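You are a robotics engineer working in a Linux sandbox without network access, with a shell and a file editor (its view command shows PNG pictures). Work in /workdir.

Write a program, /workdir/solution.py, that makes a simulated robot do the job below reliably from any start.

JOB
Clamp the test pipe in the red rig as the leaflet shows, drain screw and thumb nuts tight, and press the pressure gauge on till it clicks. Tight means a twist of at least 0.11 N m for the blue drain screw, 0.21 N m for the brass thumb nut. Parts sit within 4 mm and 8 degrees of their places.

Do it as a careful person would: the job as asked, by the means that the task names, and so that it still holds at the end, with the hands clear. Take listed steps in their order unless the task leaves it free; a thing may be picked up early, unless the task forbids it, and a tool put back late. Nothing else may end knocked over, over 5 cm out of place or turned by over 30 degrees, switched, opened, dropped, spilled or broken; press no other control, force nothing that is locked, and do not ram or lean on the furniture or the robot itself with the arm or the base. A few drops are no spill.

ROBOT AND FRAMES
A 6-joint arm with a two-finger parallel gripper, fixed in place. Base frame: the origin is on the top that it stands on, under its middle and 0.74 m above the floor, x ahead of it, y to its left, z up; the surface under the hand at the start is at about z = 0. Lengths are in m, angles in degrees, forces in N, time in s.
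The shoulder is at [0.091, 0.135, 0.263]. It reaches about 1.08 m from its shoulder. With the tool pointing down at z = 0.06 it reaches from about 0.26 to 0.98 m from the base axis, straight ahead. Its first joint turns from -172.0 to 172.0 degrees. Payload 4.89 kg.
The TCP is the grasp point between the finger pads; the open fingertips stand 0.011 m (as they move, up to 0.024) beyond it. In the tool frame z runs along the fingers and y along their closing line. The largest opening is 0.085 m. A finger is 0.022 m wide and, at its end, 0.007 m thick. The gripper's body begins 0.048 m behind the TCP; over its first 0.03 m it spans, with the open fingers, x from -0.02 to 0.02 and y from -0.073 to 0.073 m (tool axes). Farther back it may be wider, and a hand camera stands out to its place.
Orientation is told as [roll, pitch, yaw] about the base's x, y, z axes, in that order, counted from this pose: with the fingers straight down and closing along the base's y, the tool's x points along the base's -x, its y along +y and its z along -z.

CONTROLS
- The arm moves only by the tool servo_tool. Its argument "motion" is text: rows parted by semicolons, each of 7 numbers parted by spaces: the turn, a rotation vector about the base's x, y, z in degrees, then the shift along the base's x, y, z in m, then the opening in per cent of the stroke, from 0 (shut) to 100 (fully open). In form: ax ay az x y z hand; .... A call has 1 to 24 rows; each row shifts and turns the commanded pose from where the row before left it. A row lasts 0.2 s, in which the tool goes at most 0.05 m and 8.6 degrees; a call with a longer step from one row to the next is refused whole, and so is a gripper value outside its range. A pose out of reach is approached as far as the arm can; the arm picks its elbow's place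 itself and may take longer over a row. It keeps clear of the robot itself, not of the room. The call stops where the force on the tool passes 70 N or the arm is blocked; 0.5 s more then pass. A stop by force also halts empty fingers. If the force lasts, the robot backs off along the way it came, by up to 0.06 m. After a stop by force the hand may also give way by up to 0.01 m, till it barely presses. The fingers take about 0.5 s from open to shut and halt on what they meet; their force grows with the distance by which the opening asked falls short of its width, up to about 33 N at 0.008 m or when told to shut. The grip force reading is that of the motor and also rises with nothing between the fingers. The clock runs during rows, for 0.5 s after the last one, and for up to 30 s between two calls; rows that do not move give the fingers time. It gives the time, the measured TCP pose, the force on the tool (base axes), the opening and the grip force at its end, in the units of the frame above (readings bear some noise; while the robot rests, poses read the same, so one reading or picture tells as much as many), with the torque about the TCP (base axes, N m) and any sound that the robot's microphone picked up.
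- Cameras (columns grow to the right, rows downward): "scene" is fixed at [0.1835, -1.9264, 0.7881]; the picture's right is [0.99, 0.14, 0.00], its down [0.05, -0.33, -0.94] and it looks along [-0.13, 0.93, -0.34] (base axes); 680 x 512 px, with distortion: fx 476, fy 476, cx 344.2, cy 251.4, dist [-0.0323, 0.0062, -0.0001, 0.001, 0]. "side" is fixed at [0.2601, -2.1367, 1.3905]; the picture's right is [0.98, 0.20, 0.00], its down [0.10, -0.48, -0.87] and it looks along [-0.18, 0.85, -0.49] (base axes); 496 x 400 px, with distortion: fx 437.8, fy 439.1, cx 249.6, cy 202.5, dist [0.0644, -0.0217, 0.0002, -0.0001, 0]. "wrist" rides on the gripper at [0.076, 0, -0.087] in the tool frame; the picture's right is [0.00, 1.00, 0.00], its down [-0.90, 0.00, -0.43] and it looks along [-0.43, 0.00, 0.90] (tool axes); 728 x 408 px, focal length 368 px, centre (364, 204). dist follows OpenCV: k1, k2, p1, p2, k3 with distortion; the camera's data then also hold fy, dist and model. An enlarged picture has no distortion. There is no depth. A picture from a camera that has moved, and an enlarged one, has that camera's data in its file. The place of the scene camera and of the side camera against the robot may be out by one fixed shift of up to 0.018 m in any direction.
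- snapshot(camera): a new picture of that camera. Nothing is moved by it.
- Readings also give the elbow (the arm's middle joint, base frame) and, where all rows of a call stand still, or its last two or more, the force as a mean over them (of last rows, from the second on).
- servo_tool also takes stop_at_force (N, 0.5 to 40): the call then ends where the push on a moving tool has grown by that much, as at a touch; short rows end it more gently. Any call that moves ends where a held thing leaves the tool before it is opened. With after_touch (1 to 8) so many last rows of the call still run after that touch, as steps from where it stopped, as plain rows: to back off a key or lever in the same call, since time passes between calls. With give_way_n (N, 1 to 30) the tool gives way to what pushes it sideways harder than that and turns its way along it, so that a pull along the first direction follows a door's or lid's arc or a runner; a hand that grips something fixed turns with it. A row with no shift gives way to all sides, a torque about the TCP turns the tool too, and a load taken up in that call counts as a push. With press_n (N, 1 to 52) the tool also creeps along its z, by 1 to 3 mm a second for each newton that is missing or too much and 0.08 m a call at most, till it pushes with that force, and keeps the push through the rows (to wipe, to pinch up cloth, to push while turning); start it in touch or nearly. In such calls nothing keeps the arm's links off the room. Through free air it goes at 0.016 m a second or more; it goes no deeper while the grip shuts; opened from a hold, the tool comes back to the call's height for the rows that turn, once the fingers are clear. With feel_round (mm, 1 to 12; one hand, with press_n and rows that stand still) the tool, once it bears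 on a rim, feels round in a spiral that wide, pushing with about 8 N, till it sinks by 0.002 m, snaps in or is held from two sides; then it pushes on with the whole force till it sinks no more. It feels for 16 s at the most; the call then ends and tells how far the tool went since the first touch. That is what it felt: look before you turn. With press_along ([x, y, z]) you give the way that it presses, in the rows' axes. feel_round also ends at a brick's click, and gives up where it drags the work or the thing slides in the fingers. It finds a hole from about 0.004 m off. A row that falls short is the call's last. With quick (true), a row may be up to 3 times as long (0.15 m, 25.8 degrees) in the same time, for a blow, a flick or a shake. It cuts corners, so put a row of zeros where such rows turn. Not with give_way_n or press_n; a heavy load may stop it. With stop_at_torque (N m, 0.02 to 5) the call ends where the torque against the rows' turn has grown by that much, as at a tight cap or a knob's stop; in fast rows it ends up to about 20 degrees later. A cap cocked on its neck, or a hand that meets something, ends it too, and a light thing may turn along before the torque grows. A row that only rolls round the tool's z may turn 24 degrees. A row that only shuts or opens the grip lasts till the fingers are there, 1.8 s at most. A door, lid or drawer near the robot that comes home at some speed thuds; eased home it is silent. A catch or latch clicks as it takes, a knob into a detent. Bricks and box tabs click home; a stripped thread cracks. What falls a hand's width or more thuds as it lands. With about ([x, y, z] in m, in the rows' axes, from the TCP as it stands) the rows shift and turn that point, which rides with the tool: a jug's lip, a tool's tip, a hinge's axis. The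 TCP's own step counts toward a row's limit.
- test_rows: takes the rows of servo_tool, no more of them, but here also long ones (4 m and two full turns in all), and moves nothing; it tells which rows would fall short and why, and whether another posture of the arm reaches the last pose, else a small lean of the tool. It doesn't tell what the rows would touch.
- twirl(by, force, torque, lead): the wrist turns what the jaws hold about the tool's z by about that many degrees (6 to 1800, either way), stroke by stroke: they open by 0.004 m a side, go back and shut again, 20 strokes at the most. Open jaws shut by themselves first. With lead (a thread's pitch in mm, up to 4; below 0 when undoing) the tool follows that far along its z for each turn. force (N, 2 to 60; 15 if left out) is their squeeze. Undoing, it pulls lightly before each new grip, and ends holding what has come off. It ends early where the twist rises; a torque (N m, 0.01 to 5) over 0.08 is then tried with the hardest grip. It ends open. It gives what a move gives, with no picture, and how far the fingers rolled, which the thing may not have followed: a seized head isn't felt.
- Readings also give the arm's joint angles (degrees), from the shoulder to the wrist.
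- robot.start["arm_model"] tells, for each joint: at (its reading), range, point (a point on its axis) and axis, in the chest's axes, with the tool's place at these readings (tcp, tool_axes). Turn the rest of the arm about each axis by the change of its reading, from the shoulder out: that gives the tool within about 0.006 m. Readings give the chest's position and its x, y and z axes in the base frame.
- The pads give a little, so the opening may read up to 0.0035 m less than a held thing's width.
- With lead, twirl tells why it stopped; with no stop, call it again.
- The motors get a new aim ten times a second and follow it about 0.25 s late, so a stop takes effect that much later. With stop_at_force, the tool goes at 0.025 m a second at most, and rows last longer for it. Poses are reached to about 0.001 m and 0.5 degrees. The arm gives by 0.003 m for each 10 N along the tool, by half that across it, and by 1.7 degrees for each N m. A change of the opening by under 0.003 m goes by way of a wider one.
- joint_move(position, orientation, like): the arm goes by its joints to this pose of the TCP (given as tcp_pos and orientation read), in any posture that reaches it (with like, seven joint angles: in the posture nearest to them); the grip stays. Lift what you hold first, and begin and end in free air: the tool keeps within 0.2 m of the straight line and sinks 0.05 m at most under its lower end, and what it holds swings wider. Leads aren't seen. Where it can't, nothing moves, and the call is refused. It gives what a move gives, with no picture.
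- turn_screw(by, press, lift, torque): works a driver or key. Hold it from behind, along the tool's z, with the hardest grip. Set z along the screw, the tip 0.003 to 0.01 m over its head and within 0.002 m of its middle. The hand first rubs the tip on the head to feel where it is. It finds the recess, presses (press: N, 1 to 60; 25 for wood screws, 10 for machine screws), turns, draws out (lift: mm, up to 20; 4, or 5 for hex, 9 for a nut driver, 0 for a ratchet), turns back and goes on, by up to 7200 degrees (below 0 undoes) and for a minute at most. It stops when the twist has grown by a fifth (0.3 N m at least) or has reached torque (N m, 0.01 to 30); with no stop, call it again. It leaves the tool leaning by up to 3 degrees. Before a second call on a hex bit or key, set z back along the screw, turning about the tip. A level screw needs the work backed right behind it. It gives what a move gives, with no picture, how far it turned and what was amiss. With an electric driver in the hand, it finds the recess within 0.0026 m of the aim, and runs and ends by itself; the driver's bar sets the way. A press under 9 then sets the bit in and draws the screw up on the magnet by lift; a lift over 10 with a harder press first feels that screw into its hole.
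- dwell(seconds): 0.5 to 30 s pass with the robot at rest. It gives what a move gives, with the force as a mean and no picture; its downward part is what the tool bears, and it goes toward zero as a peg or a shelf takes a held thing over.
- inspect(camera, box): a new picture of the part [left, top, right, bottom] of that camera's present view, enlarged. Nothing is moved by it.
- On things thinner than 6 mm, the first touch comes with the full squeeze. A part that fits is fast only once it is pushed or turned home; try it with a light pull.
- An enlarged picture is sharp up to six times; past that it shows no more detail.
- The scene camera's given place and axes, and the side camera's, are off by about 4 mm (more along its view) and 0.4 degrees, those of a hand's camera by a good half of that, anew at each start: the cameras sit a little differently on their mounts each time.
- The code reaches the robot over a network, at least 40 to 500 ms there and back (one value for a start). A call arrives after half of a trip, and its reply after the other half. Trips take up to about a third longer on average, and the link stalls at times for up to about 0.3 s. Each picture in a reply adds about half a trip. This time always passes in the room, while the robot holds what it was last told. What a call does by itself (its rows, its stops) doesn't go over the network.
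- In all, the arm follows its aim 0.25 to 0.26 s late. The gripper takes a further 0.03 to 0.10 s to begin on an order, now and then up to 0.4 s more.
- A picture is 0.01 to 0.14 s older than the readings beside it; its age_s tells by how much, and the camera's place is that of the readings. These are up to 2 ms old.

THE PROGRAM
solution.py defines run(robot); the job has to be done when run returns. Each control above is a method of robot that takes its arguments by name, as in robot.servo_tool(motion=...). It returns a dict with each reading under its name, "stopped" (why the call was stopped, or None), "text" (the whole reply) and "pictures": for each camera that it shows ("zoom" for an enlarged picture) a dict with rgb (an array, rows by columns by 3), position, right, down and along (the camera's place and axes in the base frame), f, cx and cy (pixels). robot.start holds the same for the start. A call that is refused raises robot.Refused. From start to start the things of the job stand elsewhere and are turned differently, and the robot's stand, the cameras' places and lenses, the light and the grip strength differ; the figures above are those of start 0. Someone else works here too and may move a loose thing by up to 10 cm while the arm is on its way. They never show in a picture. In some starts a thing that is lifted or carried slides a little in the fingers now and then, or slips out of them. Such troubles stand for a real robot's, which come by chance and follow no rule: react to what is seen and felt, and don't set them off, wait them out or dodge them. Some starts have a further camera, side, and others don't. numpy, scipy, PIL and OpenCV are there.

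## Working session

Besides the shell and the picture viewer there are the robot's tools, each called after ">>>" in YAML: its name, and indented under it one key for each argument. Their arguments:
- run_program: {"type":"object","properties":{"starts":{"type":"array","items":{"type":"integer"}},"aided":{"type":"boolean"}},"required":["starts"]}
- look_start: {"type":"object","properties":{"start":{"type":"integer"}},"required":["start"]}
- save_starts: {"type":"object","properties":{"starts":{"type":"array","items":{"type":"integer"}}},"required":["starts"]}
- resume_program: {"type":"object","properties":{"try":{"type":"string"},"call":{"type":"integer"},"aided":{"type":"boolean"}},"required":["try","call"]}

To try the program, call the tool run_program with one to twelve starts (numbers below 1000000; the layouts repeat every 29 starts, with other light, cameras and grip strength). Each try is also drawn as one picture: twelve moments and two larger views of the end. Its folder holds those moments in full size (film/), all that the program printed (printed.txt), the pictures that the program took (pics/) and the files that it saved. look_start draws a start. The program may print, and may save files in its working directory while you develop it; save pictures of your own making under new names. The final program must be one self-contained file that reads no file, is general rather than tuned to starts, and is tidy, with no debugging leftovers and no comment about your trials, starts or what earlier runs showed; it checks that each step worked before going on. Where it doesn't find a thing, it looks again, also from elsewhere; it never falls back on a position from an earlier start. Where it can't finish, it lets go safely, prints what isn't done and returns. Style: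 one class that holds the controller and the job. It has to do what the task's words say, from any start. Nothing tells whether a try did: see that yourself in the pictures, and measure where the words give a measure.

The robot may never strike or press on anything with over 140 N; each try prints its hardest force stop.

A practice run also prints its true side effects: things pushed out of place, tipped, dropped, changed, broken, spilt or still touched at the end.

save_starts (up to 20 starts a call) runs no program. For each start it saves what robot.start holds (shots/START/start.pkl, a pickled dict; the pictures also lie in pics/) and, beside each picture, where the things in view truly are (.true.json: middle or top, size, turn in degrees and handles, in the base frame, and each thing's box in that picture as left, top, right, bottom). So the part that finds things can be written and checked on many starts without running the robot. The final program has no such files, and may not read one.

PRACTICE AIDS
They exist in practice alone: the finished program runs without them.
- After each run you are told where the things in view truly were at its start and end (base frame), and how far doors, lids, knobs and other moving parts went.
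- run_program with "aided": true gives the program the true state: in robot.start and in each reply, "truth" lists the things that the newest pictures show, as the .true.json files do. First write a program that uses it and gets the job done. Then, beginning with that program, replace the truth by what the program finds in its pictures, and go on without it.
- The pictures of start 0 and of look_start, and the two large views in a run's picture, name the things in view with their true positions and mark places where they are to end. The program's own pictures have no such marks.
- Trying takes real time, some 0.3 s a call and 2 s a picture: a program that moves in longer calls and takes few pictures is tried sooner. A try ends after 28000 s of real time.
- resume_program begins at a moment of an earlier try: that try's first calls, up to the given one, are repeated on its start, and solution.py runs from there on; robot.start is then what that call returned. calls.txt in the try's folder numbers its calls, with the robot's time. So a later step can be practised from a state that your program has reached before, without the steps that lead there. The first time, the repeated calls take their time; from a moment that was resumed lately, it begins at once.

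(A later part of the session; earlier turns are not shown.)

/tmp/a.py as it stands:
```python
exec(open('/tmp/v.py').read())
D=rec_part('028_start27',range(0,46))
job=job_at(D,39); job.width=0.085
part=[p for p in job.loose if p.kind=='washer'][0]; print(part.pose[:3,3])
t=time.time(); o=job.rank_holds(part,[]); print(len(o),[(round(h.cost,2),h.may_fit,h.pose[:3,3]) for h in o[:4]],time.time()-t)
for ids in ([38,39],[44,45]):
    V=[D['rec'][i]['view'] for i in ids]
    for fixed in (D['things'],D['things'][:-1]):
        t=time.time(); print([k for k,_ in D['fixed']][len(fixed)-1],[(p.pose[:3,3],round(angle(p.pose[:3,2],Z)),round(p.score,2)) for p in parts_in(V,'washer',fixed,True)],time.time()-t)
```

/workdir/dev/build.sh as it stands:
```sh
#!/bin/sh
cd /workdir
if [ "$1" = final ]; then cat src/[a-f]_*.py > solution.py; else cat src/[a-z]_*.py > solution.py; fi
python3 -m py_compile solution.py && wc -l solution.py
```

```bash
cd /workdir && sed -n 1,400p src/f_job.py
```

```text
# ---------------------------------------------------------------- the job

STILL = np.zeros(6)
EASE_IN = dict(press_n=6, give_way_n=2, press_along=[0, 0, -1])
PLAY, PATIENCE = 0.014, 3000


class LeakTestJob:
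    """Drives the arm through the leaflet. A step that goes amiss raises RuntimeError."""

    def __init__(self, robot):
        self.robot = robot
        self.opening, self.mount = STROKE, np.eye(4)
        self.rig, self.held, self.astray, self.latched = None, None, None, False
        self.fixed, self.loose, self.letdowns, self.lost_at = [], [], [], {}
        self.bare = np.zeros(MAP.shape[:2], bool)
        self.heights = {}
        self.read(robot.start)
        self.aim = self.tool

    # ------------------------------------------------------------ moving

    def read(self, reply):
        self.reply, self.width = reply, reply["grip_width"]
        self.tool = frame(reply["tcp_pos"],
                          Rotation.from_euler("xyz", reply["orientation"], degrees=True).as_matrix() @ DOWN)
        heard = " ".join(re.findall(r"heard: (.*)", reply["text"]))
        for sound in re.findall(r"snap|click|pop", heard):
            self.latched = sound != "pop"

    def motion(self, rows):
        """Rows as text; those of six numbers keep the present opening."""
        rows = [[*r[:6], min(100, (r[6] if len(r) > 6 else self.opening) / STROKE * 100)] for r in rows]
        return ";".join(" ".join(f"{value:.6f}" for value in r) for r in rows)

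    def send(self, rows, **options):
        """Run the rows and tell whether they came to their end."""
        try:
            self.read(self.robot.servo_tool(motion=self.motion(rows), **options))
        except self.robot.Refused as refusal:
            raise RuntimeError(f"a move was refused: {refusal}") from refusal
        done = not self.reply["stopped"] and "out of reach" not in self.reply["text"]
        self.track(rows, done and not {"press_n", "give_way_n"} & options.keys())
        if self.held and self.width < self.held.hold.width - 0.006:
            self.astray, self.held = self.held, None
            self.lost_at[self.astray.kind] = (self.tool @ np.linalg.inv(self.astray.hold.pose))[:3, 3]
            raise RuntimeError(f"the {self.astray.kind} has left the fingers")
        return done

    def track(self, rows, as_told):
        """Keep count of the commanded pose. The arm settles on that only by and by, so after
        rows that ran as told, the measured pose corrects the count but a little."""
        aim = reduce(after, rows, self.aim)
        share = 0.25 * (np.linalg.norm(aim[:3, 3] - self.aim[:3, 3]) > 0.005) if as_told else 1
        self.aim = after(aim, share * row(aim, self.tool))

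    def follow(self, poses, **options):
        for first in range(0, len(poses), 24):
            path = [self.aim, *poses[first:first + 24]]
            if not self.send([row(a, b) for a, b in zip(path, path[1:])], **options):
                return False
        return True

    def path(self, *goals, stride=0.042):
        return [pose for a, b in zip((self.aim, *goals), goals) for pose in between(a, b, stride)]

    def move(self, *goals, stride=0.042, **options):
        return self.follow(self.path(*goals, stride=stride), **options)

    def rise(self, height, **options):
        return self.move(shifted(self.aim, Z * height), **options)

    def set_fingers(self, opening):
        self.opening = opening
        self.send([STILL])

    def shortfalls(self, *goals):
        """Whether the arm would meet itself or a joint's end on the way through these poses,
        and whether it would do so in the last one."""
        poses = self.path(*goals)
        poses = [self.aim, *poses[::-int(np.ceil(len(poses) / 24))][::-1]]
        try:
            reply = self.robot.test_rows(motion=self.motion([row(a, b) for a, b in zip(poses, poses[1:])]))
        except self.robot.Refused:
            return True, False
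        short = re.findall(r"\d+", "".join(re.findall(r"would fall short: ([^(]*)", reply["text"])))
        return bool(short), str(len(poses) - 1) in short

    def travel(self, goal, *later):
        """Go up, across at the lowest height that has room, and down to the goal.

        Tells whether there is such a way, and one on to the later poses.
        """
        def climb(pose):
            count = 2 + int((height - pose[2, 3]) / 0.03)
            return [lifted(pose, z) for z in np.linspace(pose[2, 3], height, count)[1:]]

        for height in np.arange(max(self.tool[2, 3], goal[2, 3]), 0.5, 0.02):
            up, down = climb(self.aim), climb(goal)[::-1] + [goal]
            if all(map(self.can_pass, between(up[-1], down[0]))):
                on_the_way, at_the_end = self.shortfalls(*up, *down, *later)
                if at_the_end:
                    break
                if not on_the_way:
                    if not self.move(*up, up[-1], down[0], *down):
                        raise RuntimeError("the arm was stopped on its way")
                    return True
        return False

    # ------------------------------------------------------------ room for the arm

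    def chart(self, target=None):
        """Map all but the target. Where no picture has shown bare table, a holder may stand."""
        things = [(ROBOT_FOOT, np.eye(4)), *self.fixed]
        things += [(PARTS[part.kind], part.pose) for part in self.loose if part is not target]
        known = heights_of(things)
        unknown = ~self.bare & (known == 0)
        if target:
            own = heights_of([(PARTS[target.kind], target.pose)])
            unknown &= cv2.dilate(own, disc(0.002)) == 0
        unknown = cv2.morphologyEx(unknown.astype(np.uint8), cv2.MORPH_OPEN, disc(0.004))
        crowded = np.maximum(known, unknown * np.float32(CLUTTER))
        self.heights = {margin: cv2.dilate(crowded, disc(margin)) for margin in (0.002, 0.005, 0.01, 0.02)}
        self.heights[0] = cv2.dilate(known, disc(0.002))

    def headroom(self, points, margin):
        return (points[:, 2] - lookup(self.heights[margin], cells(points))).min()

    def room(self):
        """For each cell of the map, how far it is from the nearest thing."""
        return CELL * cv2.distanceTransform((self.heights[0.002] == 0).astype(np.uint8), cv2.DIST_L2, 3)

    def arm_fits(self, tool):
        arm = arm_points(tool)
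        return arm is not None and self.headroom(arm, 0.02) > 0.005

    def can_pass(self, tool):
        """Whether the arm, with what it holds, clears all that is known and any loose part."""
        points = hand_points(round(max(self.width, self.opening), 3))
        if self.held:
            points = np.vstack([points, carry(np.linalg.inv(self.held.hold.pose),
                                              PARTS[self.held.kind].edges[:, :3])])
        points = carry(tool, points)
        return (self.arm_fits(tool) and points[:, 2].min() > TALLEST_LOOSE
                and self.headroom(points, 0.02) > 0.015)

    def crowding(self, tool, width, play=PLAY):
        """The cost of gripping or letting go in that pose; infinite where it can't be done."""
        points = carry(tool, np.vstack([hand_points(width), hand_points(min(width + play, STROKE))]))
        if self.headroom(points, 0) <= 0 or not (self.arm_fits(tool) and self.arm_fits(shifted(tool, 0.1 * Z))):
            return np.inf
        for margin, cost in ((0.02, 0), (0.01, 0.3), (0.005, 1), (0.002, 3)):
            if self.headroom(points, margin) > 0:
                return cost
        return 12 + 2 * (points[:, 2] < lookup(self.heights[0.002], cells(points))).sum() ** 0.5

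    def best_seat(self, seats, hold, roll):
        """Of these poses for a part held so, the roomiest and handiest, or None.

        It is handy where the last joint is near that roll, a leaning tool points away from the
        robot, and a lying part's top points towards it.
        """
        def cost(seat):
            tool, out = seat @ hold.pose, unit((seat[:3, 3] - HUB) * (1, 1, 0))
            return (self.crowding(tool, hold.width) + abs(roll_of(tool) - roll) / 100
                    + 3 * out @ (seat[:3, 2] - tool[:3, 2]))

        best = min(seats, key=cost)
        return best if cost(best) < np.inf else None

    # ------------------------------------------------------------ looking

    def look(self):
        picture = self.robot.snapshot(camera="wrist")["pictures"]["wrist"]
        return make_view(picture, self.tool, self.width, self.mount)

    def note_bare_table(self, views):
        for view in views:
            near = np.linalg.norm(MAP - view.pose[:3, 3], axis=2) < 0.65
            self.bare[near] |= shows_table([view], MAP[near])

    def look_at(self, spot, ways, distance):
        """A view of the spot along the first of these directions that the arm allows, or None."""
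        self.opening = STROKE
        self.chart()
        for way in ways:
            poses = [camera_at(spot - distance * way, way, yaw) for yaw in range(5, 360, 15)]
            poses = [pose for pose in poses if self.can_pass(pose)]
            if poses and self.travel(min(poses, key=lambda pose: abs(roll_of(pose)))):
                view = self.look()
                self.note_bare_table([view])
                return view
        return None

    def look_over(self, spots, distance, slant=0):
        """Views of these spots on the table, at that slant or as near to it as may be."""
        views = []
        for spot in spots:
            out = unit((spot - HUB) * (1, 1, 0))
            ways = [unit(np.tan(np.radians(slant + more)) * out - Z) for more in (0, 15, -15, 30, -30, 45)]
            views.append(self.look_at(spot * (1, 1, 0), ways, distance))
        return [view for view in views if view]

    def locate_rig(self):
        """A view of the rig from above, and the rig's pose in it."""
        guesses = [plate[:3, 3] for picture in self.robot.start["pictures"].values()
                   for plate in red_plates(make_view(picture))]
        guesses += [turn(Z, yaw) @ X * 0.6 for yaw in (-35, 0, 35, -70, 70, -105, 105)]
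        for _ in range(14):
            spot = guesses.pop(0) * (1, 1, 0)
            pose = camera_at(spot + 0.48 * Z, -Z, np.degrees(np.arctan2(*(HUB - spot)[1::-1])))
            if arm_points(pose) is not None and self.move(pose):
                view = self.look()
                rig = find_rig(view)
                if rig is not None:
                    return view, frame((*rig[:2, 3], 0), turn(Z, heading(rig)))
                guesses[:0] = [plate[:3, 3] for plate in red_plates(view) if gap(plate, frame(spot)) > 0.05]
            if not guesses:
                break
        raise RuntimeError("the red rig is not to be found")

    def survey(self):
        """Find the rig, learn from it how the camera sits, then find the leaflet and the parts."""
        self.rise(max(0.0, 0.37 - self.tool[2, 3]))
        view, rig = self.locate_rig()
        views = [view]
        for roll in (-135, -45, 45, 135):
            self.move(tool_at(carry(rig, (0, -0.02, 0.25)), -Z, roll))
            views.append(self.look())
        self.rig = fit(views, RIG, rig, (0.02, 0.02, 0.0001, 0.01, 0.01, 5),
                       (0.008, 0.006, 0.004, 0.003, 0.002, 0.0015, 0.001, 0.001), mount=self.mount)
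        if np.median([support(view, RIG, self.rig) for view in views]) < 0.6:
            raise RuntimeError("the rig's edges don't agree between the pictures")
        self.note_bare_table(views)
        self.fixed = [(RIG, self.rig), (LEAFLET, find_leaflet(views, self.rig))]
        views += self.look_over(carry(self.rig, [(x, y, 0) for x, y in
                                                 ((-0.28, 0.1), (-0.28, -0.1), (0.28, -0.1), (0.28, 0.1))]), 0.46)
        self.fixed[1] = (LEAFLET, find_leaflet(views, self.rig))
        for kind in PARTS:
            self.remember(views, kind, fallen=False)
        for tall in ("pipe", "gauge"):
            self.find(tall)

    def at_work_place(self, spots):
        """Which spots belong to this job: round the rig, before the leaflet and the robot."""
        x, y, _ = carry(np.linalg.inv(self.rig), spots).T
        return (abs(x) < 0.58) & (abs(y + 0.03) < 0.38) & (spots[..., 0] > 0) & (np.linalg.norm(spots, axis=-1) > 0.2)

    def on_table(self, pose):
        """Whether a pose lies well inside the bounds of the table, as far as that has been seen."""
        top = cv2.morphologyEx(self.bare.astype(np.uint8), cv2.MORPH_OPEN, disc(0.02))
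        return cv2.pointPolygonTest(cv2.convexHull(cv2.findNonZero(top)), cells(pose[:3, 3]), True) * CELL > 0.008

    def remember(self, views, kind, fallen):
        """Note the parts of that kind that the views show, unless they have twice come to nothing."""
        parts = [part for part in parts_in(views, kind, self.fixed, fallen)
                 if self.at_work_place(part.pose[:3, 3]) and self.on_table(part.pose)
                 and sum(old.kind == kind and same_place(kind, old.pose, part.pose) for old in self.letdowns) < 2]
        for part in parts[:sum(step.kind == kind for step in STEPS)]:
            self.loose = [old for old in self.loose if old.kind != kind or not same_place(kind, old.pose, part.pose)]
            self.loose.append(part)

    def expect(self, part, pose):
        """Note where a part was let go."""
        part.pose, part.poses, part.views, part.score, part.searched = pose, [pose], [], 1, False
        self.loose.append(part)

    def forget(self, part):
        self.loose = [other for other in self.loose if other is not part]

    def look_again(self, part, spot, views=()):
        """Give up what is known of a part and look for it round that spot."""
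        self.forget(part)
        if not part.searched or part.kind not in self.lost_at:
            self.lost_at[part.kind] = spot
        self.look_round(part.kind, spot, views)

    def look_round(self, kind, spot, views=()):
        """Look for parts of that kind, however they lie, from two sides of a spot."""
        views = [*views, *self.look_over([spot], 0.33, -12), *self.look_over([spot], 0.33, 20)]
        self.remember(views, kind, fallen=True)

    def find(self, kind):
        """The likeliest known part of that kind; if none is known, the table is searched."""
        near = self.lost_at.get(kind, self.rig[:3, 3])
        spots = carry(self.rig, [(x, y, 0) for x in (-0.5, -0.25, 0, 0.25, 0.5) for y in (-0.3, -0.1, 0.12)])
        for spot in [near, *sorted(spots[self.at_work_place(spots)], key=lambda spot: np.linalg.norm(spot - near)), near, None]:
            known = [part for part in self.loose if part.kind == kind]
            if known:
                return max(known, key=lambda part: part.score)
            if spot is not None:
                self.look_round(kind, spot)
        self.letdowns = []
        raise RuntimeError(f"no {kind} is to be found within reach")

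    def confirm(self, part):
        """Fit the part anew with a picture from close by; tell whether it is still there."""
        leaning = angle(self.tool[:3, 2], -Z) > 25
        view, *_ = self.look_over([part.pose[:3, 3]] * int(leaning), 0.25) or [self.look()]
        self.note_bare_table([view])
        best = max((weigh([*part.views, view], part.kind, pose, self.fixed) for pose in part.poses),
                   key=lambda find: find.score)
        pose = fit([view], PARTS[part.kind], best.pose, (0.01, 0.01, 0.0002, 0.1, 0.1, 10), (0.003, 0.002, 0.001))
        if likeness(view, part.kind, pose) < (0.3 if part.searched else 0.65):
            self.letdowns += [part] * part.searched
            self.look_again(part, part.pose[:3, 3], [view])
            return False
        part.pose, part.poses, part.views = pose, [pose], best.views
        return True

    def face_gauge(self, part):
        """Look at the gauge's flat faces and turn its pose so that the dial is at its front."""
        marks = {-1: 0.02, 1: 0.02}
        for side in marks:
            ways = [unit(turn(Z, swing) @ part.pose[:3, 1] * -side - Z * steep)
                    for steep in (1, 1.5) for swing in (0, -25, 25, -45, 45)]
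            view = self.look_at(carry(part.pose, DIAL * Z), ways, 0.26)
            if view:
                pose = fit_lying(view, "gauge", part.pose)
                if support(view, PARTS["gauge"], pose) > 0.4:
                    marks[side] = dial_marks(view, pose, side)
                    part.views = [*part.views, view]
        if marks[1] > marks[-1]:
            part.pose = part.pose @ frame(axes=turn(Z, 180))
        part.faced = abs(marks[1] - marks[-1]) > 0.01
        if part.faced:
            part.poses = [part.pose]

    # ------------------------------------------------------------ taking a part

    def rank_holds(self, part, failed):
        """The ways to grip the part that have room, the best first."""
        self.chart(part)
        options = list(holds(part.kind, part.pose))
        for hold in options:
            tool = part.pose @ hold.pose
            failures = sum(gap(old, tool) < 0.01 and np.linalg.norm(row(old, tool)[:3]) < 25 for old in failed)
            hold.cost += self.crowding(tool, hold.width) + 6 * failures + abs(roll_of(tool) - roll_of(self.tool)) / 400
            hold.seat, hold.may_fit = None, hold.may_fit and (part.kind != "gauge" or part.faced)
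        return sorted((hold for hold in options if hold.cost < np.inf), key=lambda hold: hold.cost)

    def choose_hold(self, options, seats, roll):
        """Of the good options, one in which the part can go straight to a seat; else the best."""
        for hold in options[:40]:
            if hold.may_fit and hold.cost < options[0].cost + 6:
                hold.seat = self.best_seat(seats, hold, roll)
                hold.may_fit = hold.seat is not None
                if hold.may_fit:
                    return hold
        return options[0]

    def approach(self, part, seats, roll, failed):
        """Bring the open hand over the best grip that the arm gets to: that grip, or None."""
        options, self.opening = self.rank_holds(part, failed), STROKE
        while options:
            hold = self.choose_hold(options, seats, roll)
            goal = part.pose @ hold.pose
            lined_up = gap(self.tool, goal) < 0.015 and np.linalg.norm(row(self.tool, goal)[:3]) < 25
            if (lined_up and not any(self.shortfalls(goal))) or self.travel(over(goal), goal):
                return hold
            options = [other for other in options if angle(other.pose[:3, 2], hold.pose[:3, 2]) > 6]
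        return None

    def drag_out(self, part):
        """Press the shut fingers on a part that can't be gripped and draw it towards free table."""
        self.chart(part)
        room, body = self.room(), carry(part.pose, PARTS[part.kind].edges[:, :3])
        tops = heights_of([(PARTS[part.kind], part.pose)])

        def worth(shift):
            rubs = [lookup(self.heights[0.002], cells(body + shift * share)) > body[:, 2] for share in (0.3, 0.6, 1)]
            return np.minimum(lookup(room, cells(body + shift)) / 0.04, 1).mean() - 3 * np.mean(rubs)

        spots = carry(part.pose, [(x, 0, GRIPS[part.kind][-1][1]) for x in PRESS_AT.get(part.kind, (0,))])
        spots[:, 2] = lookup(cv2.dilate(tops, disc(0.008)), cells(spots)) + fingertip(0)
        for shift in sorted((0.05 * turn(Z, yaw) @ X for yaw in ALL_ROUND), key=worth)[:-13:-1]:
            tools = [tool_at(spot + 0.08 * shift, -Z, roll) for spot in spots for roll in range(-150, 151, 15)]
            costs = [sum(self.crowding(shifted(tool, shift * share), 0, 0) for share in (0, 0.5, 1)) for tool in tools]
            tool = tools[np.argmin(costs)]
            if min(costs) < np.inf and self.travel(over(tool), tool, shifted(tool, shift)):
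                self.set_fingers(0)
                self.move(shifted(tool, -0.006 * Z), stride=0.005, stop_at_force=4)
                self.send([np.r_[0, 0, 0, shift / 12]] * 12, press_n=7, give_way_n=10)
                self.rise(0.09)
                self.look_again(part, tool[:3, 3] + shift)
                return True
        return False

    def grip(self, part, hold):
        """Come down round the part and grip it; tell whether that worked."""
        goal = part.pose @ hold.pose
        self.opening = min(hold.width + PLAY, STROKE)
        self.move(shifted(goal, Z * (self.tool[2, 3] - goal[2, 3])))
        touched = not self.move(goal, stride=0.005, stop_at_force=5)
        above = self.tool[2, 3] - goal[2, 3]
        if touched and above > 0.002:
            self.rise(0.09)
            return False
```

```bash
cd /workdir && sed -n 401,800p src/f_job.py
```

```text
        if touched or above < -0.001:
            self.rise(max(-above, 0.002 * touched))
        self.set_fingers(0)
        if abs(self.width - hold.width) > 0.0023:
            self.set_fingers(min(hold.width + PLAY, STROKE))
            self.rise(0.09)
            return False
        miss = (goal[:3, 3] - self.tool[:3, 3]) @ self.tool[:3, :3]
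        hold.pose = hold.pose @ frame(-miss * (1, 0, 1))
        self.forget(part)
        self.held, part.hold = part, hold
        return True

    def lift(self, height=0.012):
        """Raise the gripped part gently; if something holds it back, it is left there."""
        if self.rise(height, stride=0.005, stop_at_force=15):
            return True
        self.loose.append(self.held)
        self.let_go()
        return False

    def let_go(self):
        self.held = None
        self.set_fingers(min(self.width + PLAY, STROKE))
        self.rise(0.07)
        self.set_fingers(STROKE)

    def measure_hold(self):
        """Fit the held part in the tool's axes: it may sit askew or have slid down."""
        view, model, hold = self.look(), PARTS[self.held.kind], self.held.hold
        view.pose, view.tool = np.linalg.inv(self.tool) @ view.pose, np.eye(4)
        view.screens = [(fingers(self.width), view.tool)]
        slack = (0.0012, 0.0003, 0.0012, 0.5, 5 if self.held.kind == "bar" else 1.5, 0.5)
        fits = []
        for slide in (0, 0.003, 0.0055, 0.008, 0.0105):
            pose = shifted(np.linalg.inv(hold.pose), -slide * self.tool[2, :3])
            pose = fit([view], model, pose, slack, (0.003, 0.002, 0.001, 0.001))
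            fits.append((support(view, model, pose) - 0.07 * (slide > 0), pose))
        score, pose = max(fits, key=lambda entry: entry[0])
        if score > 0.45:
            hold.pose = np.linalg.inv(pose)

    def resting_places(self):
        """Poses for the held part on bare patches of the table, as upright as the hand can set it."""
        kind, hold = self.held.kind, self.held.hold
        spots = MAP[::10, ::10].reshape(-1, 3).astype(float)
        spots = spots[self.at_work_place(spots) & (spots[:, 0] > 0.25)]
        worth = (np.minimum(lookup(self.room(), cells(spots)), 0.1)
                 - 0.03 * np.linalg.norm(spots - self.tool[:3, 3], axis=1)
                 - np.maximum(abs(np.linalg.norm(spots - HUB * (1, 1, 0), axis=1) - 0.58) - 0.14, 0))
        hinge = unit(np.cross(hold.pose[:3, 2], -Z) + 1e-3 * hold.pose[:3, 1])
        for tilt in [*range(0, RIGHTS_ITSELF.get(kind, 0) + 1, 5), *FALLEN[kind]]:
            rest = resting(PARTS[kind], turn(hinge, tilt))
            dip = -carry(rest @ hold.pose, hand_points(hold.width))[:, 2].min()
            rest = shifted(rest, Z * max(dip + 0.001, 0))
            for spot in spots[np.argsort(-worth)[:24:3]] if dip < (0.007 if tilt else 0.002) else ():
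                seat = self.best_seat([frame(spot, turn(Z, yaw)) @ rest for yaw in ALL_ROUND], hold, 90)
                if seat is not None:
                    yield seat

    def set_aside(self):
        """Put the held part down where it can be gripped from above."""
        part = self.held
        self.chart()
        for seat in self.resting_places():
            if self.travel(shifted(seat @ part.hold.pose, Z * (TALLEST_LOOSE + 0.01)), seat @ part.hold.pose):
                break
        else:
            raise RuntimeError(f"there is no room to put the {part.kind} down")
        self.measure_hold()
        goal = seat @ part.hold.pose
        if not self.move(shifted(goal, 0.012 * Z), stride=0.005, stop_at_force=5):
            self.bare &= np.linalg.norm(MAP - seat[:3, 3], axis=2) > 0.06
            self.rise(0.07)
            raise RuntimeError(f"something lies where the {part.kind} was to stand")
        self.move(shifted(goal, -0.006 * Z), stride=0.002, stop_at_force=3)
        self.let_go()
        if angle(seat[:3, 2], Z) < 1:
            self.expect(part, seat)
        else:
            self.lost_at[part.kind] = seat[:3, 3]
            self.look_round(part.kind, seat[:3, 3])

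    def fetch(self, kind, seats, roll):
        """Take a part of that kind in a grip that can bring it to one of these seats."""
        failed = []
        for _ in range(14):
            part = self.find(kind)
            if kind == "gauge" and upright(part.pose) and not part.faced:
                self.face_gauge(part)
            hold = self.approach(part, seats, roll, failed)
            if hold and not self.confirm(part):
                continue
            hold = hold and len(failed) < 4 and self.approach(part, seats, roll, failed)
            if not hold and not part.searched:
                self.look_again(part, part.pose[:3, 3])
            elif not hold:
                failed = []
                if not self.drag_out(part):
                    self.forget(part)
                    self.letdowns += [part, part]
            elif not (self.grip(part, hold) and self.lift()):
                failed.append(part.pose @ hold.pose)
            elif hold.seat is None:
                self.set_aside()
            else:
                return
        raise RuntimeError(f"the {kind} could not be gripped")

    # ------------------------------------------------------------ fitting a part

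    def underside(self):
        """The height of the held part."""
        return (self.tool @ np.linalg.inv(self.held.hold.pose))[2, 3]

    def feed(self, step):
        """Line the held part up over its seat, let it slide in and tell whether it is down."""
        def at(height):
            return shifted(hold.seat @ hold.pose, Z * (height - hold.seat[2, 3]))

        def down():
            return self.latched or self.underside() < step.stop + 0.0025

        hold, push = self.held.hold, 4 if step.kind == "washer" else 8
        self.latched = False
        if gap(self.tool, at(0)) < 0.004 and down():
            return True
        if not self.travel(at(step.entry + 0.022)):
            raise RuntimeError(f"there is no way to bring the {step.kind} to the rig")
        self.measure_hold()
        self.move(at(step.entry + 0.018), at(step.stop - 0.003), stride=0.003, stop_at_force=push)
        if not down():
            self.send([STILL] * 12, **EASE_IN)
        if not down() and step.kind != "screw" and self.underside() > step.entry - 0.003:
            self.send([STILL] * 12, press_n=8, feel_round=3, press_along=[0, 0, -1])
        if not down() and self.underside() < step.entry - 0.003:
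            self.rise(step.stop - 0.003 - self.underside(), stride=0.003, stop_at_force=push)
            if not down():
                self.send([STILL] * 18, **EASE_IN)
        return down() or self.underside() < step.stop + SLIDES_DOWN.get(step.kind, 0)

    def back_off(self, step, trouble):
        self.send([STILL] * 4, give_way_n=1)
        self.rise(step.entry + 0.022 - self.underside(), stride=0.01)
        self.held.hold.seat = None
        raise RuntimeError(f"the {step.kind} {trouble}")

    def press_on(self, step):
        """Press the gauge down till it clicks."""
        for force in (10, 15, 20, 28):
            if self.latched:
                return
            self.send([STILL] * 10, press_n=force, give_way_n=2, press_along=[0, 0, -1])
        if not self.latched:
            self.back_off(step, "doesn't click on")

    def sight(self, kind, poses, play=1.0):
        """The part's pose, if a picture from here or from elsewhere shows it near one of these."""
        model, slack = PARTS[kind], play * np.array([0.001, 0.001, 0.001, 1, 1, 3])
        for side in (None, 0, 120, 240):
            ways = [unit(turn(Z, (side or 0) + swing) @ self.rig[:3, 1] - 2 * Z) for swing in (0, -30, 30)]
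            view = self.look() if side is None else self.look_at(poses[0][:3, 3], ways, 0.24)
            fits = [fit([view], model, pose, slack, (0.003, 0.002, 0.001), self.fixed) for pose in poses if view]
            scores = [support(view, model, fitted, self.fixed) * (np.linalg.norm(row(pose, fitted)[3:]) < 0.0035 * play)
                      for pose, fitted in zip(poses, fits)]
            if max(scores, default=0) > 0.45:
                return fits[np.argmax(scores)]
        return None

    def regain(self, step):
        """A part that went astray over its seat may be in or on it: if so, grip it there."""
        part, seat = self.astray, self.astray and self.astray.hold.seat
        if seat is None or gap(seat, frame(self.lost_at[part.kind])) > 0.03:
            return False
        self.set_fingers(min(part.hold.width + PLAY, STROKE))
        self.rise(max(0.0, step.entry + 0.05 - (self.tool @ np.linalg.inv(part.hold.pose))[2, 3]))
        self.set_fingers(STROKE)
        heights = np.arange(step.stop, step.entry + 0.002, 0.005)
        pose = self.sight(step.kind, [shifted(seat, Z * (z - seat[2, 3])) for z in heights], 2.5)
        if pose is None:
            return False
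        part.pose, goal = pose, pose @ part.hold.pose
        if not (self.travel(over(goal), goal) and self.grip(part, part.hold)):
            return False
        return self.underside() < step.stop + 0.0025 or self.lift(step.entry + 0.012 - self.underside())

    def fit_part(self, step):
        """Bring a part to its place; a threaded one is started and turned part of the way."""
        place = carry(self.rig, step.place)
        if step.kind in RESTS_ON:
            place[:2] = next(pose for model, pose in self.fixed if model is PARTS[RESTS_ON[step.kind]])[:2, 3]
        self.chart()
        if self.held and self.held.hold.seat is None:
            self.set_aside()
        if not self.held and not self.regain(step):
            self.fetch(step.kind, [frame(place, self.rig[:3, :3] @ turn(Z, yaw)) for yaw in step.yaws],
                       self.turning_range(step)[0] if step.kind in TWISTS else 0)
        self.chart()
        part, seat, self.astray = self.held, self.held.hold.seat, None
        down = self.feed(step)
        if step.kind in TWISTS:
            self.start_thread(step)
            self.run_down(step, FREE_TURNS * 360)
            self.let_go()
            self.fixed.append((PARTS[step.kind], shifted(seat, 0.004 * Z)))
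            return
        if step.kind == "gauge":
            self.press_on(step)
        elif not down:
            self.back_off(step, "doesn't slide in")
        self.let_go()
        pose = self.sight(step.kind, [seat])
        if pose is None or (step.kind == "gauge" and not self.latched):
            self.astray, self.lost_at[step.kind] = part, seat[:3, 3]
            raise RuntimeError(f"the {step.kind} doesn't sit right")
        self.fixed.append((PARTS[step.kind], pose))

    # ------------------------------------------------------------ threads

    def turning_pose(self, step, roll):
        """The tool's pose over a threaded part that is home."""
        width, middle, depth, *_ = GRIPS[step.kind][0]
        return tool_at(carry(self.rig, step.place + Z * (middle - depth + fingertip(width))), -Z, roll)

    def turning_range(self, step):
        """The longest range of rolls in which the hand can turn a threaded part."""
        def free(roll):
            return self.crowding(self.turning_pose(step, roll), GRIPS[step.kind][0][0]) <= 1

        rolls = max((list(run) for ok, run in groupby(range(-165, 166, 5), free) if ok), key=len, default=[0])
        if rolls[-1] - rolls[0] < 60:
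            raise RuntimeError(f"the hand has no room to turn the {step.kind}")
        return rolls[0], rolls[-1]

    def roll_rows(self, degrees, pace, lead=0.0):
        """Rows that turn the tool clockwise about its own axis."""
        count, way = max(1, int(np.ceil(abs(degrees) / pace))), self.aim[:3, 2]
        return [np.concatenate([way * degrees, way * lead * degrees / 360]) / count] * count

    def regrip(self, step, roll, squeeze):
        """Open, roll back and grip a threaded part anew, centred on its axis."""
        width, goal = GRIPS[step.kind][0][0], self.turning_pose(step, roll)
        self.held = None
        self.set_fingers(width + 0.012)
        if angle(self.tool[:3, 2], -Z) > 3 or np.linalg.norm(goal[:3, 3] - self.tool[:3, 3]) > 0.012:
            near = self.turning_pose(step, np.clip(roll_of(self.tool), *self.turning_range(step)))
            if not (self.travel(shifted(near, 0.025 * Z)) and self.move(near, stride=0.005, stop_at_force=8)):
                raise RuntimeError(f"the fingers don't get round the {step.kind}")
        back = roll - roll_of(self.aim)
        centring = row(self.aim @ frame(axes=turn(Z, back)), goal)
        rows = [[*r, self.opening] for r in [*self.roll_rows(back, 23), centring, STILL]]
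        self.opening = width - squeeze
        self.send(rows + [STILL])
        if abs(self.width - width) > 0.004:
            self.let_go()
            raise RuntimeError(f"the {step.kind} is not between the fingers")

    def is_fast(self):
        """Whether the gripped part stands a light pull."""
        self.rise(0.0005)
        return not self.rise(0.006, stride=0.001, stop_at_force=5)

    def start_thread(self, step):
        """Turn the gripped part about its own axis, pressing lightly, till the thread holds it."""
        low, high = self.turning_range(step)
        axis, width = frame(carry(self.rig, step.place)), GRIPS[step.kind][0][0]
        for _ in range(4):
            poses = [axis @ frame(axes=turn(Z, -roll)) @ np.linalg.inv(axis) @ self.tool
                     for roll in np.arange(7, min(high - roll_of(self.tool), 168), 7)]
            self.follow(list(takewhile(lambda pose: self.crowding(pose, width) <= 3, poses)),
                        press_n=4, press_along=[0, 0, -1])
            on_top = self.held and self.underside() > step.stop + 0.0025
            if self.is_fast():
                return
            if on_top:
                self.back_off(step, "doesn't enter its thread")
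            self.rise(-0.009, stride=0.002, stop_at_force=4)
            self.regrip(step, low, 0.02)
        raise RuntimeError(f"the thread doesn't take the {step.kind}")

    def run_down(self, step, degrees):
        """Turn a part so far in a light grip; tell whether it met resistance on the way."""
        low, high = self.turning_range(step)
        count = int(np.ceil(degrees / (high - low)))
        for _ in range(count):
            self.regrip(step, low, 0.005)
            self.send(self.roll_rows(degrees / count, 23, PITCH), stop_at_torque=0.1)
            if "torque" in (self.reply["stopped"] or ""):
                return True
        return False

    def twist(self, step):
        """Turn a part on in a hard grip; the torque that it then stands, or 0 if it turns freely."""
        low, high = self.turning_range(step)
        self.regrip(step, low, 0.02)
        if self.send(self.roll_rows(min(high - low - 40, 96), 4, PITCH), stop_at_torque=TWISTS[step.kind]):
            return 0.0
        for _ in range(12):
            self.send(self.roll_rows(3, 1.5))
            torque = self.reply["wrist_torque"][2]
            if torque > TWISTS[step.kind]:
                self.read(self.robot.dwell(seconds=0.5))
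                torque = (torque + self.reply["wrist_torque"][2]) / 2
                if torque > TWISTS[step.kind]:
                    break
        return torque

    def tighten(self, steps):
        """Bring threaded parts home by turns, so that the bar stays level, and twist them tight."""
        kind = steps[0].kind
        self.fixed = [thing for thing in self.fixed if thing[0] is not PARTS[kind]]
        self.chart()
        snug = [False] * len(steps)
        for _ in range(8):
            snug = [done or self.run_down(step, 320) for step, done in zip(steps, snug)]
        torques = []
        for step in steps * 10:
            torques.append(self.twist(step))
            if len(torques) > len(steps) and min(torques[-len(steps) - 1:]) > TWISTS[kind]:
                break
        else:
            raise RuntimeError(f"the {kind} doesn't get tight")
        self.let_go()
        seats = [frame(carry(self.rig, step.place)) for step in steps]
        if any(self.sight(kind, [seat]) is None for seat in seats):
            raise RuntimeError(f"the {kind} is not all the way down")
        self.fixed += [(PARTS[kind], seat) for seat in seats]
        print(f"{kind}: tight at", " and ".join(f"{torque:.2f}" for torque in torques[-len(steps):]), "N m")

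    # ------------------------------------------------------------ the whole job

    def insist(self, action, *arguments, tries=5):
        for tries_left in reversed(range(tries)):
            try:
                return action(*arguments)
            except RuntimeError as trouble:
                if not tries_left or self.reply["t"] > PATIENCE:
                    raise
                print(f"Trying again, as {trouble}.")

    def stand_down(self):
        """Put down what the hand still holds and lift the open hand clear."""
        try:
            if self.held:
                self.set_aside()
        except RuntimeError:
            self.rise(-self.tool[2, 3], stride=0.005, stop_at_force=4)
        self.held = None
        self.set_fingers(min(self.width + PLAY, STROKE))
        self.move(lifted(self.tool, max(self.tool[2, 3], 0.33)))

    def run(self):
        todo = [list(steps) for _, steps in groupby(STEPS, lambda step: step.kind)]
        try:
            self.insist(self.survey, tries=2)
            while todo:
                for step in todo[0]:
                    self.insist(self.fit_part, step)
                if todo[0][0].kind in TWISTS:
                    self.insist(self.tighten, todo[0], tries=3)
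                todo.pop(0)
            print("The pipe is clamped and the gauge is on.")
        except RuntimeError as trouble:
            print(f"Stopped, as {trouble}. Not done: {', '.join(steps[0].kind for steps in todo)}.")
        try:
            self.insist(self.stand_down, tries=2)
        except RuntimeError as trouble:
            print(f"The hand is not clear, as {trouble}.")


def run(robot):
    LeakTestJob(robot).run()
```

```bash
cd /workdir && cat src/z_dev.py; cat /tmp/v.py; cat dev/lib.py; cat dev/brief.sh
```

```text
# ================================================================ development hooks
import pickle, time, traceback, re
np.set_printoptions(precision=4, suppress=True, linewidth=200)
LOG = open("log.txt", "w"); REC = []; T0 = time.process_time()
def dlog(*a): print(*a, file=LOG, flush=True)
def mm(v): return "(" + " ".join("%.1f" % (1e3 * x) for x in v) + ")"
NAMES = {'blue drain screw':'screw','black seal':'seal','test pipe':'pipe','orange plug':'plug','clamp bar':'bar','black washer':'washer','brass thumb nut':'nut','pressure gauge':'gauge','leaflet':'leaflet'}
def tell(x):
    if isinstance(x, np.ndarray): return mm(x[:3, 3]) + "y%.0f t%.1f" % (heading(x), angle(x[:3, 2], Z)) if x.shape == (4, 4) else mm(x) if x.shape == (3,) else "arr"
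    if isinstance(x, SimpleNamespace): return "{" + " ".join(k + "=" + tell(v) for k, v in vars(x).items() if k in ("kind", "pose", "score", "cost", "faced", "width") and not hasattr(x, "image")) + "}"
    if isinstance(x, float): return "%.3f" % x
    if isinstance(x, (list, dict, range)): return "[%d]" % len(x)
    return str(x)
class Spy:
    def __init__(s, robot): s.r = robot; s.n = 0; s.start = robot.start; s.Refused = robot.Refused; s.truth = None; s.job = None
    def __getattr__(s, name):
        def call(**k):
            s.n += 1
            if s.job and (s.job.reply["t"] > 1900 or s.n > 1500): raise SystemError("dev limit")
            try: d = getattr(s.r, name)(**k)
            except Exception as e: dlog("    #%d REFUSED" % s.n, name, e, k); raise
            opts = {a: b for a, b in k.items() if a != "motion"}
            if name in ("snapshot", "inspect"): s.truth = d.get("truth"); s.pic = list(d["pictures"].values())[0]
            elif name == "test_rows":
                if "would fall short" in d or s.n < 12: dlog("    #%d test" % s.n, d["text"][:300].replace("\n", " "))
            else:
                extra = [l[:260] for l in d["text"].split("\n") if l and not re.match(r"(t|tcp_pos|orientation|force|mean force|wrist_torque|grip_width|gripper_force|joint angles|elbow|chest \w+|stops so far|truth|joints allow[^:]*):", l)]
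                h = s.job.held if s.job else None; u = ""
                if h: u = "u%.1f" % (1e3 * (frame(d["tcp_pos"], Rotation.from_euler("xyz", d["orientation"], degrees=True).as_matrix() @ DOWN) @ np.linalg.inv(h.hold.pose))[2, 3])
                dlog("    #%d t%.0f %s%s" % (s.n, d["t"], name[:5], k["motion"].count(";") + 1 if "motion" in k else ""), opts or "", mm(d["tcp_pos"]), u, "o", d["orientation"], "j", d["joint angles"][-1], "F", d.get("mean force", d["force"]), "T", d["wrist_torque"], "w%.1f g%.0f" % (1e3 * d["grip_width"], d["gripper_force"]), *extra)
            return d
        return call
DEPTH = [0]
def traced(name):
    plain = getattr(LeakTestJob, name)
    def hooked(self, *a, **k):
        dlog("." * DEPTH[0] + name, *map(tell, a)); DEPTH[0] += 1
        try: out = plain(self, *a, **k)
        except Exception as e: dlog("." * DEPTH[0] + "!!", name, repr(e)); raise
        finally: DEPTH[0] -= 1
        more = ""
        if name in ("confirm", "face_gauge"): more = tell(a[0])
        if name == "measure_hold": more = "in tool %s tilt %.1f was %s" % (mm(np.linalg.inv(self.held.hold.pose)[:3, 3]), np.degrees(np.arcsin(self.held.hold.pose[2, 0])), mm(np.linalg.inv(REC[-1]["held"][1])[:3, 3])) + " base " + tell(self.tool @ np.linalg.inv(self.held.hold.pose))
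        if name == "approach": more = "NONE" if out is None else "direct" if out.seat is not None else "aside"
        if name == "sight" and out is None: more = "NONE"
        if name == "survey": more = "\n".join("      " + tell(p) for p in self.loose)
        if name == "look_round": more = " ".join(tell(p) + str([round(angle(q[:3, 2], Z)) for q in p.poses]) for p in self.loose if p.kind == a[0])
        if name == "survey": more += "\n rig " + tell(self.rig) + " leaflet " + tell(self.fixed[1][1]) + " mount " + mm(self.mount[:3, 3])
        if name in ("confirm", "measure_hold", "sight", "look_round") and self.robot.truth:
            kind = self.held.kind if name == "measure_hold" else a[0] if name in ("look_round", "sight") else a[0].kind
            more += " TRUE " + str([(mm(np.array(t["centre"]) - [0, 0, t["size"][2] / 2 * (t["tilt"] < 30)]), t["yaw"], t["tilt"]) for t in self.robot.truth if NAMES.get(t["name"]) == kind])
        if out is not None or more: dlog("." * DEPTH[0] + "=>", name, tell(out), more, "cpu%.0f" % (time.process_time() - T0))
        return out
    setattr(LeakTestJob, name, hooked)
for _n in "survey look_round back_off confirm face_gauge approach drag_out grip lift regain measure_hold set_aside fetch feed start_thread run_down is_fast tighten press_on sight fit_part twist let_go".split():
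    if hasattr(LeakTestJob, _n): traced(_n)
_look = LeakTestJob.look
def _looked(self, *a, **k):
    view = _look(self, *a, **k); P = self.robot.pic; import sys
    REC.append(dict(tag=sys._getframe(1).f_code.co_name, pic=dict(P, rgb=cv2.imencode(".png", P["rgb"])[1]), tool=self.tool, w=self.width, truth=self.robot.truth, call=self.robot.n,
                    held=self.held and (self.held.kind, self.held.hold.pose.copy()), nfixed=len(self.fixed), loose=[(p.kind, p.pose.copy()) for p in self.loose], kind=getattr(self, "dev_kind", None)))
    dlog("    #%d look %d %s" % (self.robot.n, len(REC) - 1, REC[-1]["tag"])); return view
LeakTestJob.look = _looked
def run(robot):
    spy = Spy(robot); job = spy.job = LeakTestJob(spy)
    try: (LeakTestJob.run if MODE == "job" else globals()[MODE + "_test"])(job)
    except Exception: print(traceback.format_exc())
    names = {id(m): k for k, m in dict(PARTS, rig=RIG, leaflet=LEAFLET).items()}
    pickle.dump(dict(rec=REC, mount=job.mount, rig=job.rig, fixed=[(names.get(id(m)), p) for m, p in job.fixed], truth=robot.start.get("truth")), open("rec.pkl", "wb"))
    print("calls", spy.n, "pictures", len(REC), "t", job.reply["t"], "cpu %.0f" % (time.process_time() - T0), "MB", __import__("resource").getrusage(0).ru_maxrss >> 10)

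MODE = "job"
RNG = np.random.default_rng()
def let_fall(self):
    kind = self.held.kind; dlog("DROP", kind)
    self.rise(0.09)
    to = unit((self.rig[:3, 3] - self.tool[:3, 3]) * (1, 1, 0))
    tip = RNG.uniform(0, 15) if kind not in ("screw", "pipe") else RNG.uniform(10, 40)
    for _ in range(30):
        goal = frame(self.tool[:3, 3] + Z * RNG.uniform(0, 0.09) + to * RNG.uniform(-0.02, 0.03), turn(turn(Z, RNG.uniform(0, 360)) @ X, tip) @ self.tool[:3, :3])
        if self.can_pass(goal): self.move(goal); break
    self.held = None; self.opening = min(self.width + 0.02, STROKE)
    self.send([np.r_[0, 0, 0, to * 0.025]] * 2); self.lost_at[kind] = self.tool[:3, 3]
def drop_test(self):
    self.survey()
    for kind, how in [("bar", "drag"), ("pipe", "drop"), ("screw", "drop"), ("screw", "drag"), ("washer", "drag"), ("gauge", "drop"), ("bar", "drop")]:
        self.dev_kind = kind; step = [s for s in STEPS if s.kind == kind][0]
        seats = [frame(carry(self.rig, step.place), self.rig[:3, :3] @ turn(Z, yaw)) for yaw in step.yaws]
        dlog("CASE", kind, how)
        try:
            if how == "drop":
                self.fetch(kind, seats, 0); let_fall(self)
                if kind == "pipe": self.drag_out(self.find(kind))
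            else:
                self.drag_out(self.find(kind))
            self.fetch(kind, seats, 0); dlog("RECOVERED", kind); self.set_aside()
        except RuntimeError as e:
            dlog("FAILED", kind, e); print("FAILED", kind, e)
            self.held = None; self.set_fingers(STROKE); self.rise(0.05)
def seat_test(self):
    plain = LeakTestJob.measure_hold; done = set()
    def hooked(self):
        plain(self); import sys
        hold = self.held.hold
        if hold.seat is not None and (self.held.kind, len(self.fixed)) not in done and RNG.random() < 0.8:
            done.add((self.held.kind, len(self.fixed))); dlog("DROP", self.held.kind)
            goal = hold.seat @ hold.pose
            self.move(frame(np.r_[goal[:2, 3] + RNG.normal(0, 0.001, 2), self.tool[2, 3] - RNG.uniform(0, 0.016)], goal[:3, :3]))
            self.send([np.r_[STILL, hold.width + 0.012], np.r_[STILL, hold.width + 0.012], np.r_[0, 0, 0, 0, 0, 0.03, hold.width + 0.012]])
            self.send([STILL] * 4)
    LeakTestJob.measure_hold = hooked
    self.run()
MODE = "seat"
import sys; sys.path.insert(0,'/workdir/dev')
from lib import *
def sheet(items,name,cols=3):
    ims=[]
    for im in items: ims.append(im)
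    while len(ims)%cols: ims.append(np.zeros_like(ims[0]))
    cv2.imwrite('/workdir/view/'+name,np.vstack([np.hstack(ims[i:i+cols]) for i in range(0,len(ims),cols)])[:,:,::-1])
def rec_part(run,ids):
    D=pickle.load(open(f'/workdir/runs/{run}/rec.pkl','rb'))
    for i in ids:
        r=D['rec'][i]; r['pic']['rgb']=cv2.imdecode(r['pic']['rgb'],1); r['view']=make_view(r['pic'],r['tool'],r['w'],D['mount'])
    D['things']=[(MODELS[k],p) for k,p in D['fixed']]
    return D
import sys,glob,time; sys.path.insert(0,'/workdir/dev')
from data import *
for f in sorted(glob.glob('/workdir/src/[a-f]_*.py')): exec(compile(open(f).read(),f,'exec'))
np.set_printoptions(precision=4,suppress=True,linewidth=170)
def draw(view,things,img=None,k=1):
    im=view.image.clip(0,255).astype('u1') if img is None else img
    im=cv2.resize(im,None,fx=k,fy=k,interpolation=cv2.INTER_CUBIC) if k!=1 else im.copy()
    for m,p in things:
        L=outlines(view,m,p)
        for u,r in zip(project(view,L.points),L.rim|L.mouth):
            cv2.circle(im,tuple(np.rint((u+0.5)*k-0.5).astype(int)),0 if k==1 else 1,(255,0,255) if r else (0,255,255),-1)
    return im
def views_of(log,mount=np.eye(4)): return [make_view(L['pic'],frame(L['p'],L['R']),L['w'],mount) for L in log]
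KIND={'blue drain screw':'screw','black seal':'seal','test pipe':'pipe','orange plug':'plug','clamp bar':'bar','black washer':'washer','brass thumb nut':'nut','pressure gauge':'gauge','leaflet':'leaflet'}
def true_pose(t):
    return frame((*t['centre'][:2],t['centre'][2]-t['size'][2]/2 if t['foot_top_z'][0]>0.001 or t['tilt']>1 else 0),turn(Z,t['yaw']))
def yaw_of(p): return np.degrees(np.arctan2(p[1,0],p[0,0]))
MODELS=dict(PARTS,rig=RIG,leaflet=LEAFLET)
def record(run):
    D=pickle.load(open(f'/workdir/runs/{run}/rec.pkl','rb'))
    for r in D['rec']:
        r['pic']['rgb']=cv2.imdecode(r['pic']['rgb'],1); r['view']=make_view(r['pic'],r['tool'],r['w'],D['mount'])
    D['things']=[(MODELS[k],p) for k,p in D['fixed']]
    return D
def job_at(D,i):
    r=D['rec'][i]; job=LeakTestJob(SimpleNamespace(start=pickle.load(open('/workdir/shots/0/start.pkl','rb'))))
    job.tool=r['tool']; job.rig=D['rig']; job.mount=D['mount']; job.fixed=D['things'][:max(2,r['nfixed'])]
    job.loose=[SimpleNamespace(kind=k,pose=p,faced=True,score=1,views=[]) for k,p in r['loose']]
    job.note_bare_table([q['view'] for q in D['rec'][:i+1] if q['tag'] not in('measure_hold','sits','sight')]); return job
def mapimg(H,c,half=0.25):
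    u,v=np.rint(cells(np.array(c))).astype(int); n=int(half/CELL)
    return cv2.applyColorMap((np.sqrt(H[max(0,v-n):v+n,max(0,u-n):u+n].clip(0,0.3)/0.3)*255).astype('u1'),cv2.COLORMAP_TURBO)[::-1,:,::-1]
#!/bin/sh
/workdir/dev/show.sh "$1" | grep -E "^(CASE|DROP|RECOV|FAILED)|!!|=> (confirm|look_round|approach|grip|lift|regain|measure_hold|drag_out|face_gauge)|left the|test |heard" | sed -e 's/^\.*=> //' -e 's/ cpu[0-9]*//' -e 's/\.[0-9]\([ )]\)/\1/g' -e 's/ offset=0\(.000\)\?//' -e 's/approach {([^)]*)y[-0-9]* t[.0-9]*/hold/' -e 's/servo.*heard/heard/' | cut -c1-${2:-170}
```

```bash
cd /workdir && export OMP_NUM_THREADS=1 OPENBLAS_NUM_THREADS=1 && sed -i 's/job_at(D,39)/job_at(D,37)/' /tmp/a.py && timeout 500 python3 /tmp/a.py; dev/build.sh; tail -2 solution.py
```

```text
[ 0.4574 -0.3467  0.    ]
3 [(np.float64(2.23), True, array([-0.0046,  0.0039,  0.0258])), (np.float64(2.62), True, array([-0.0046,  0.0039,  0.0258])), (np.float64(4.21), True, array([-0.0039,  0.0046,  0.0258]))] 0.46727991104125977
washer [(array([ 0.457 , -0.3468,  0.    ]), 0, np.float64(0.64))] 4.235248565673828
bar [(array([ 0.457 , -0.3468,  0.    ]), 0, np.float64(0.64))] 4.027374029159546
washer [(array([ 0.457 , -0.3464,  0.    ]), 0, np.float64(0.55))] 4.150918483734131
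bar [(array([ 0.457 , -0.3464,  0.    ]), 0, np.float64(0.55))] 3.4766807556152344
1695 solution.py
    self.run()
MODE = "seat"
```

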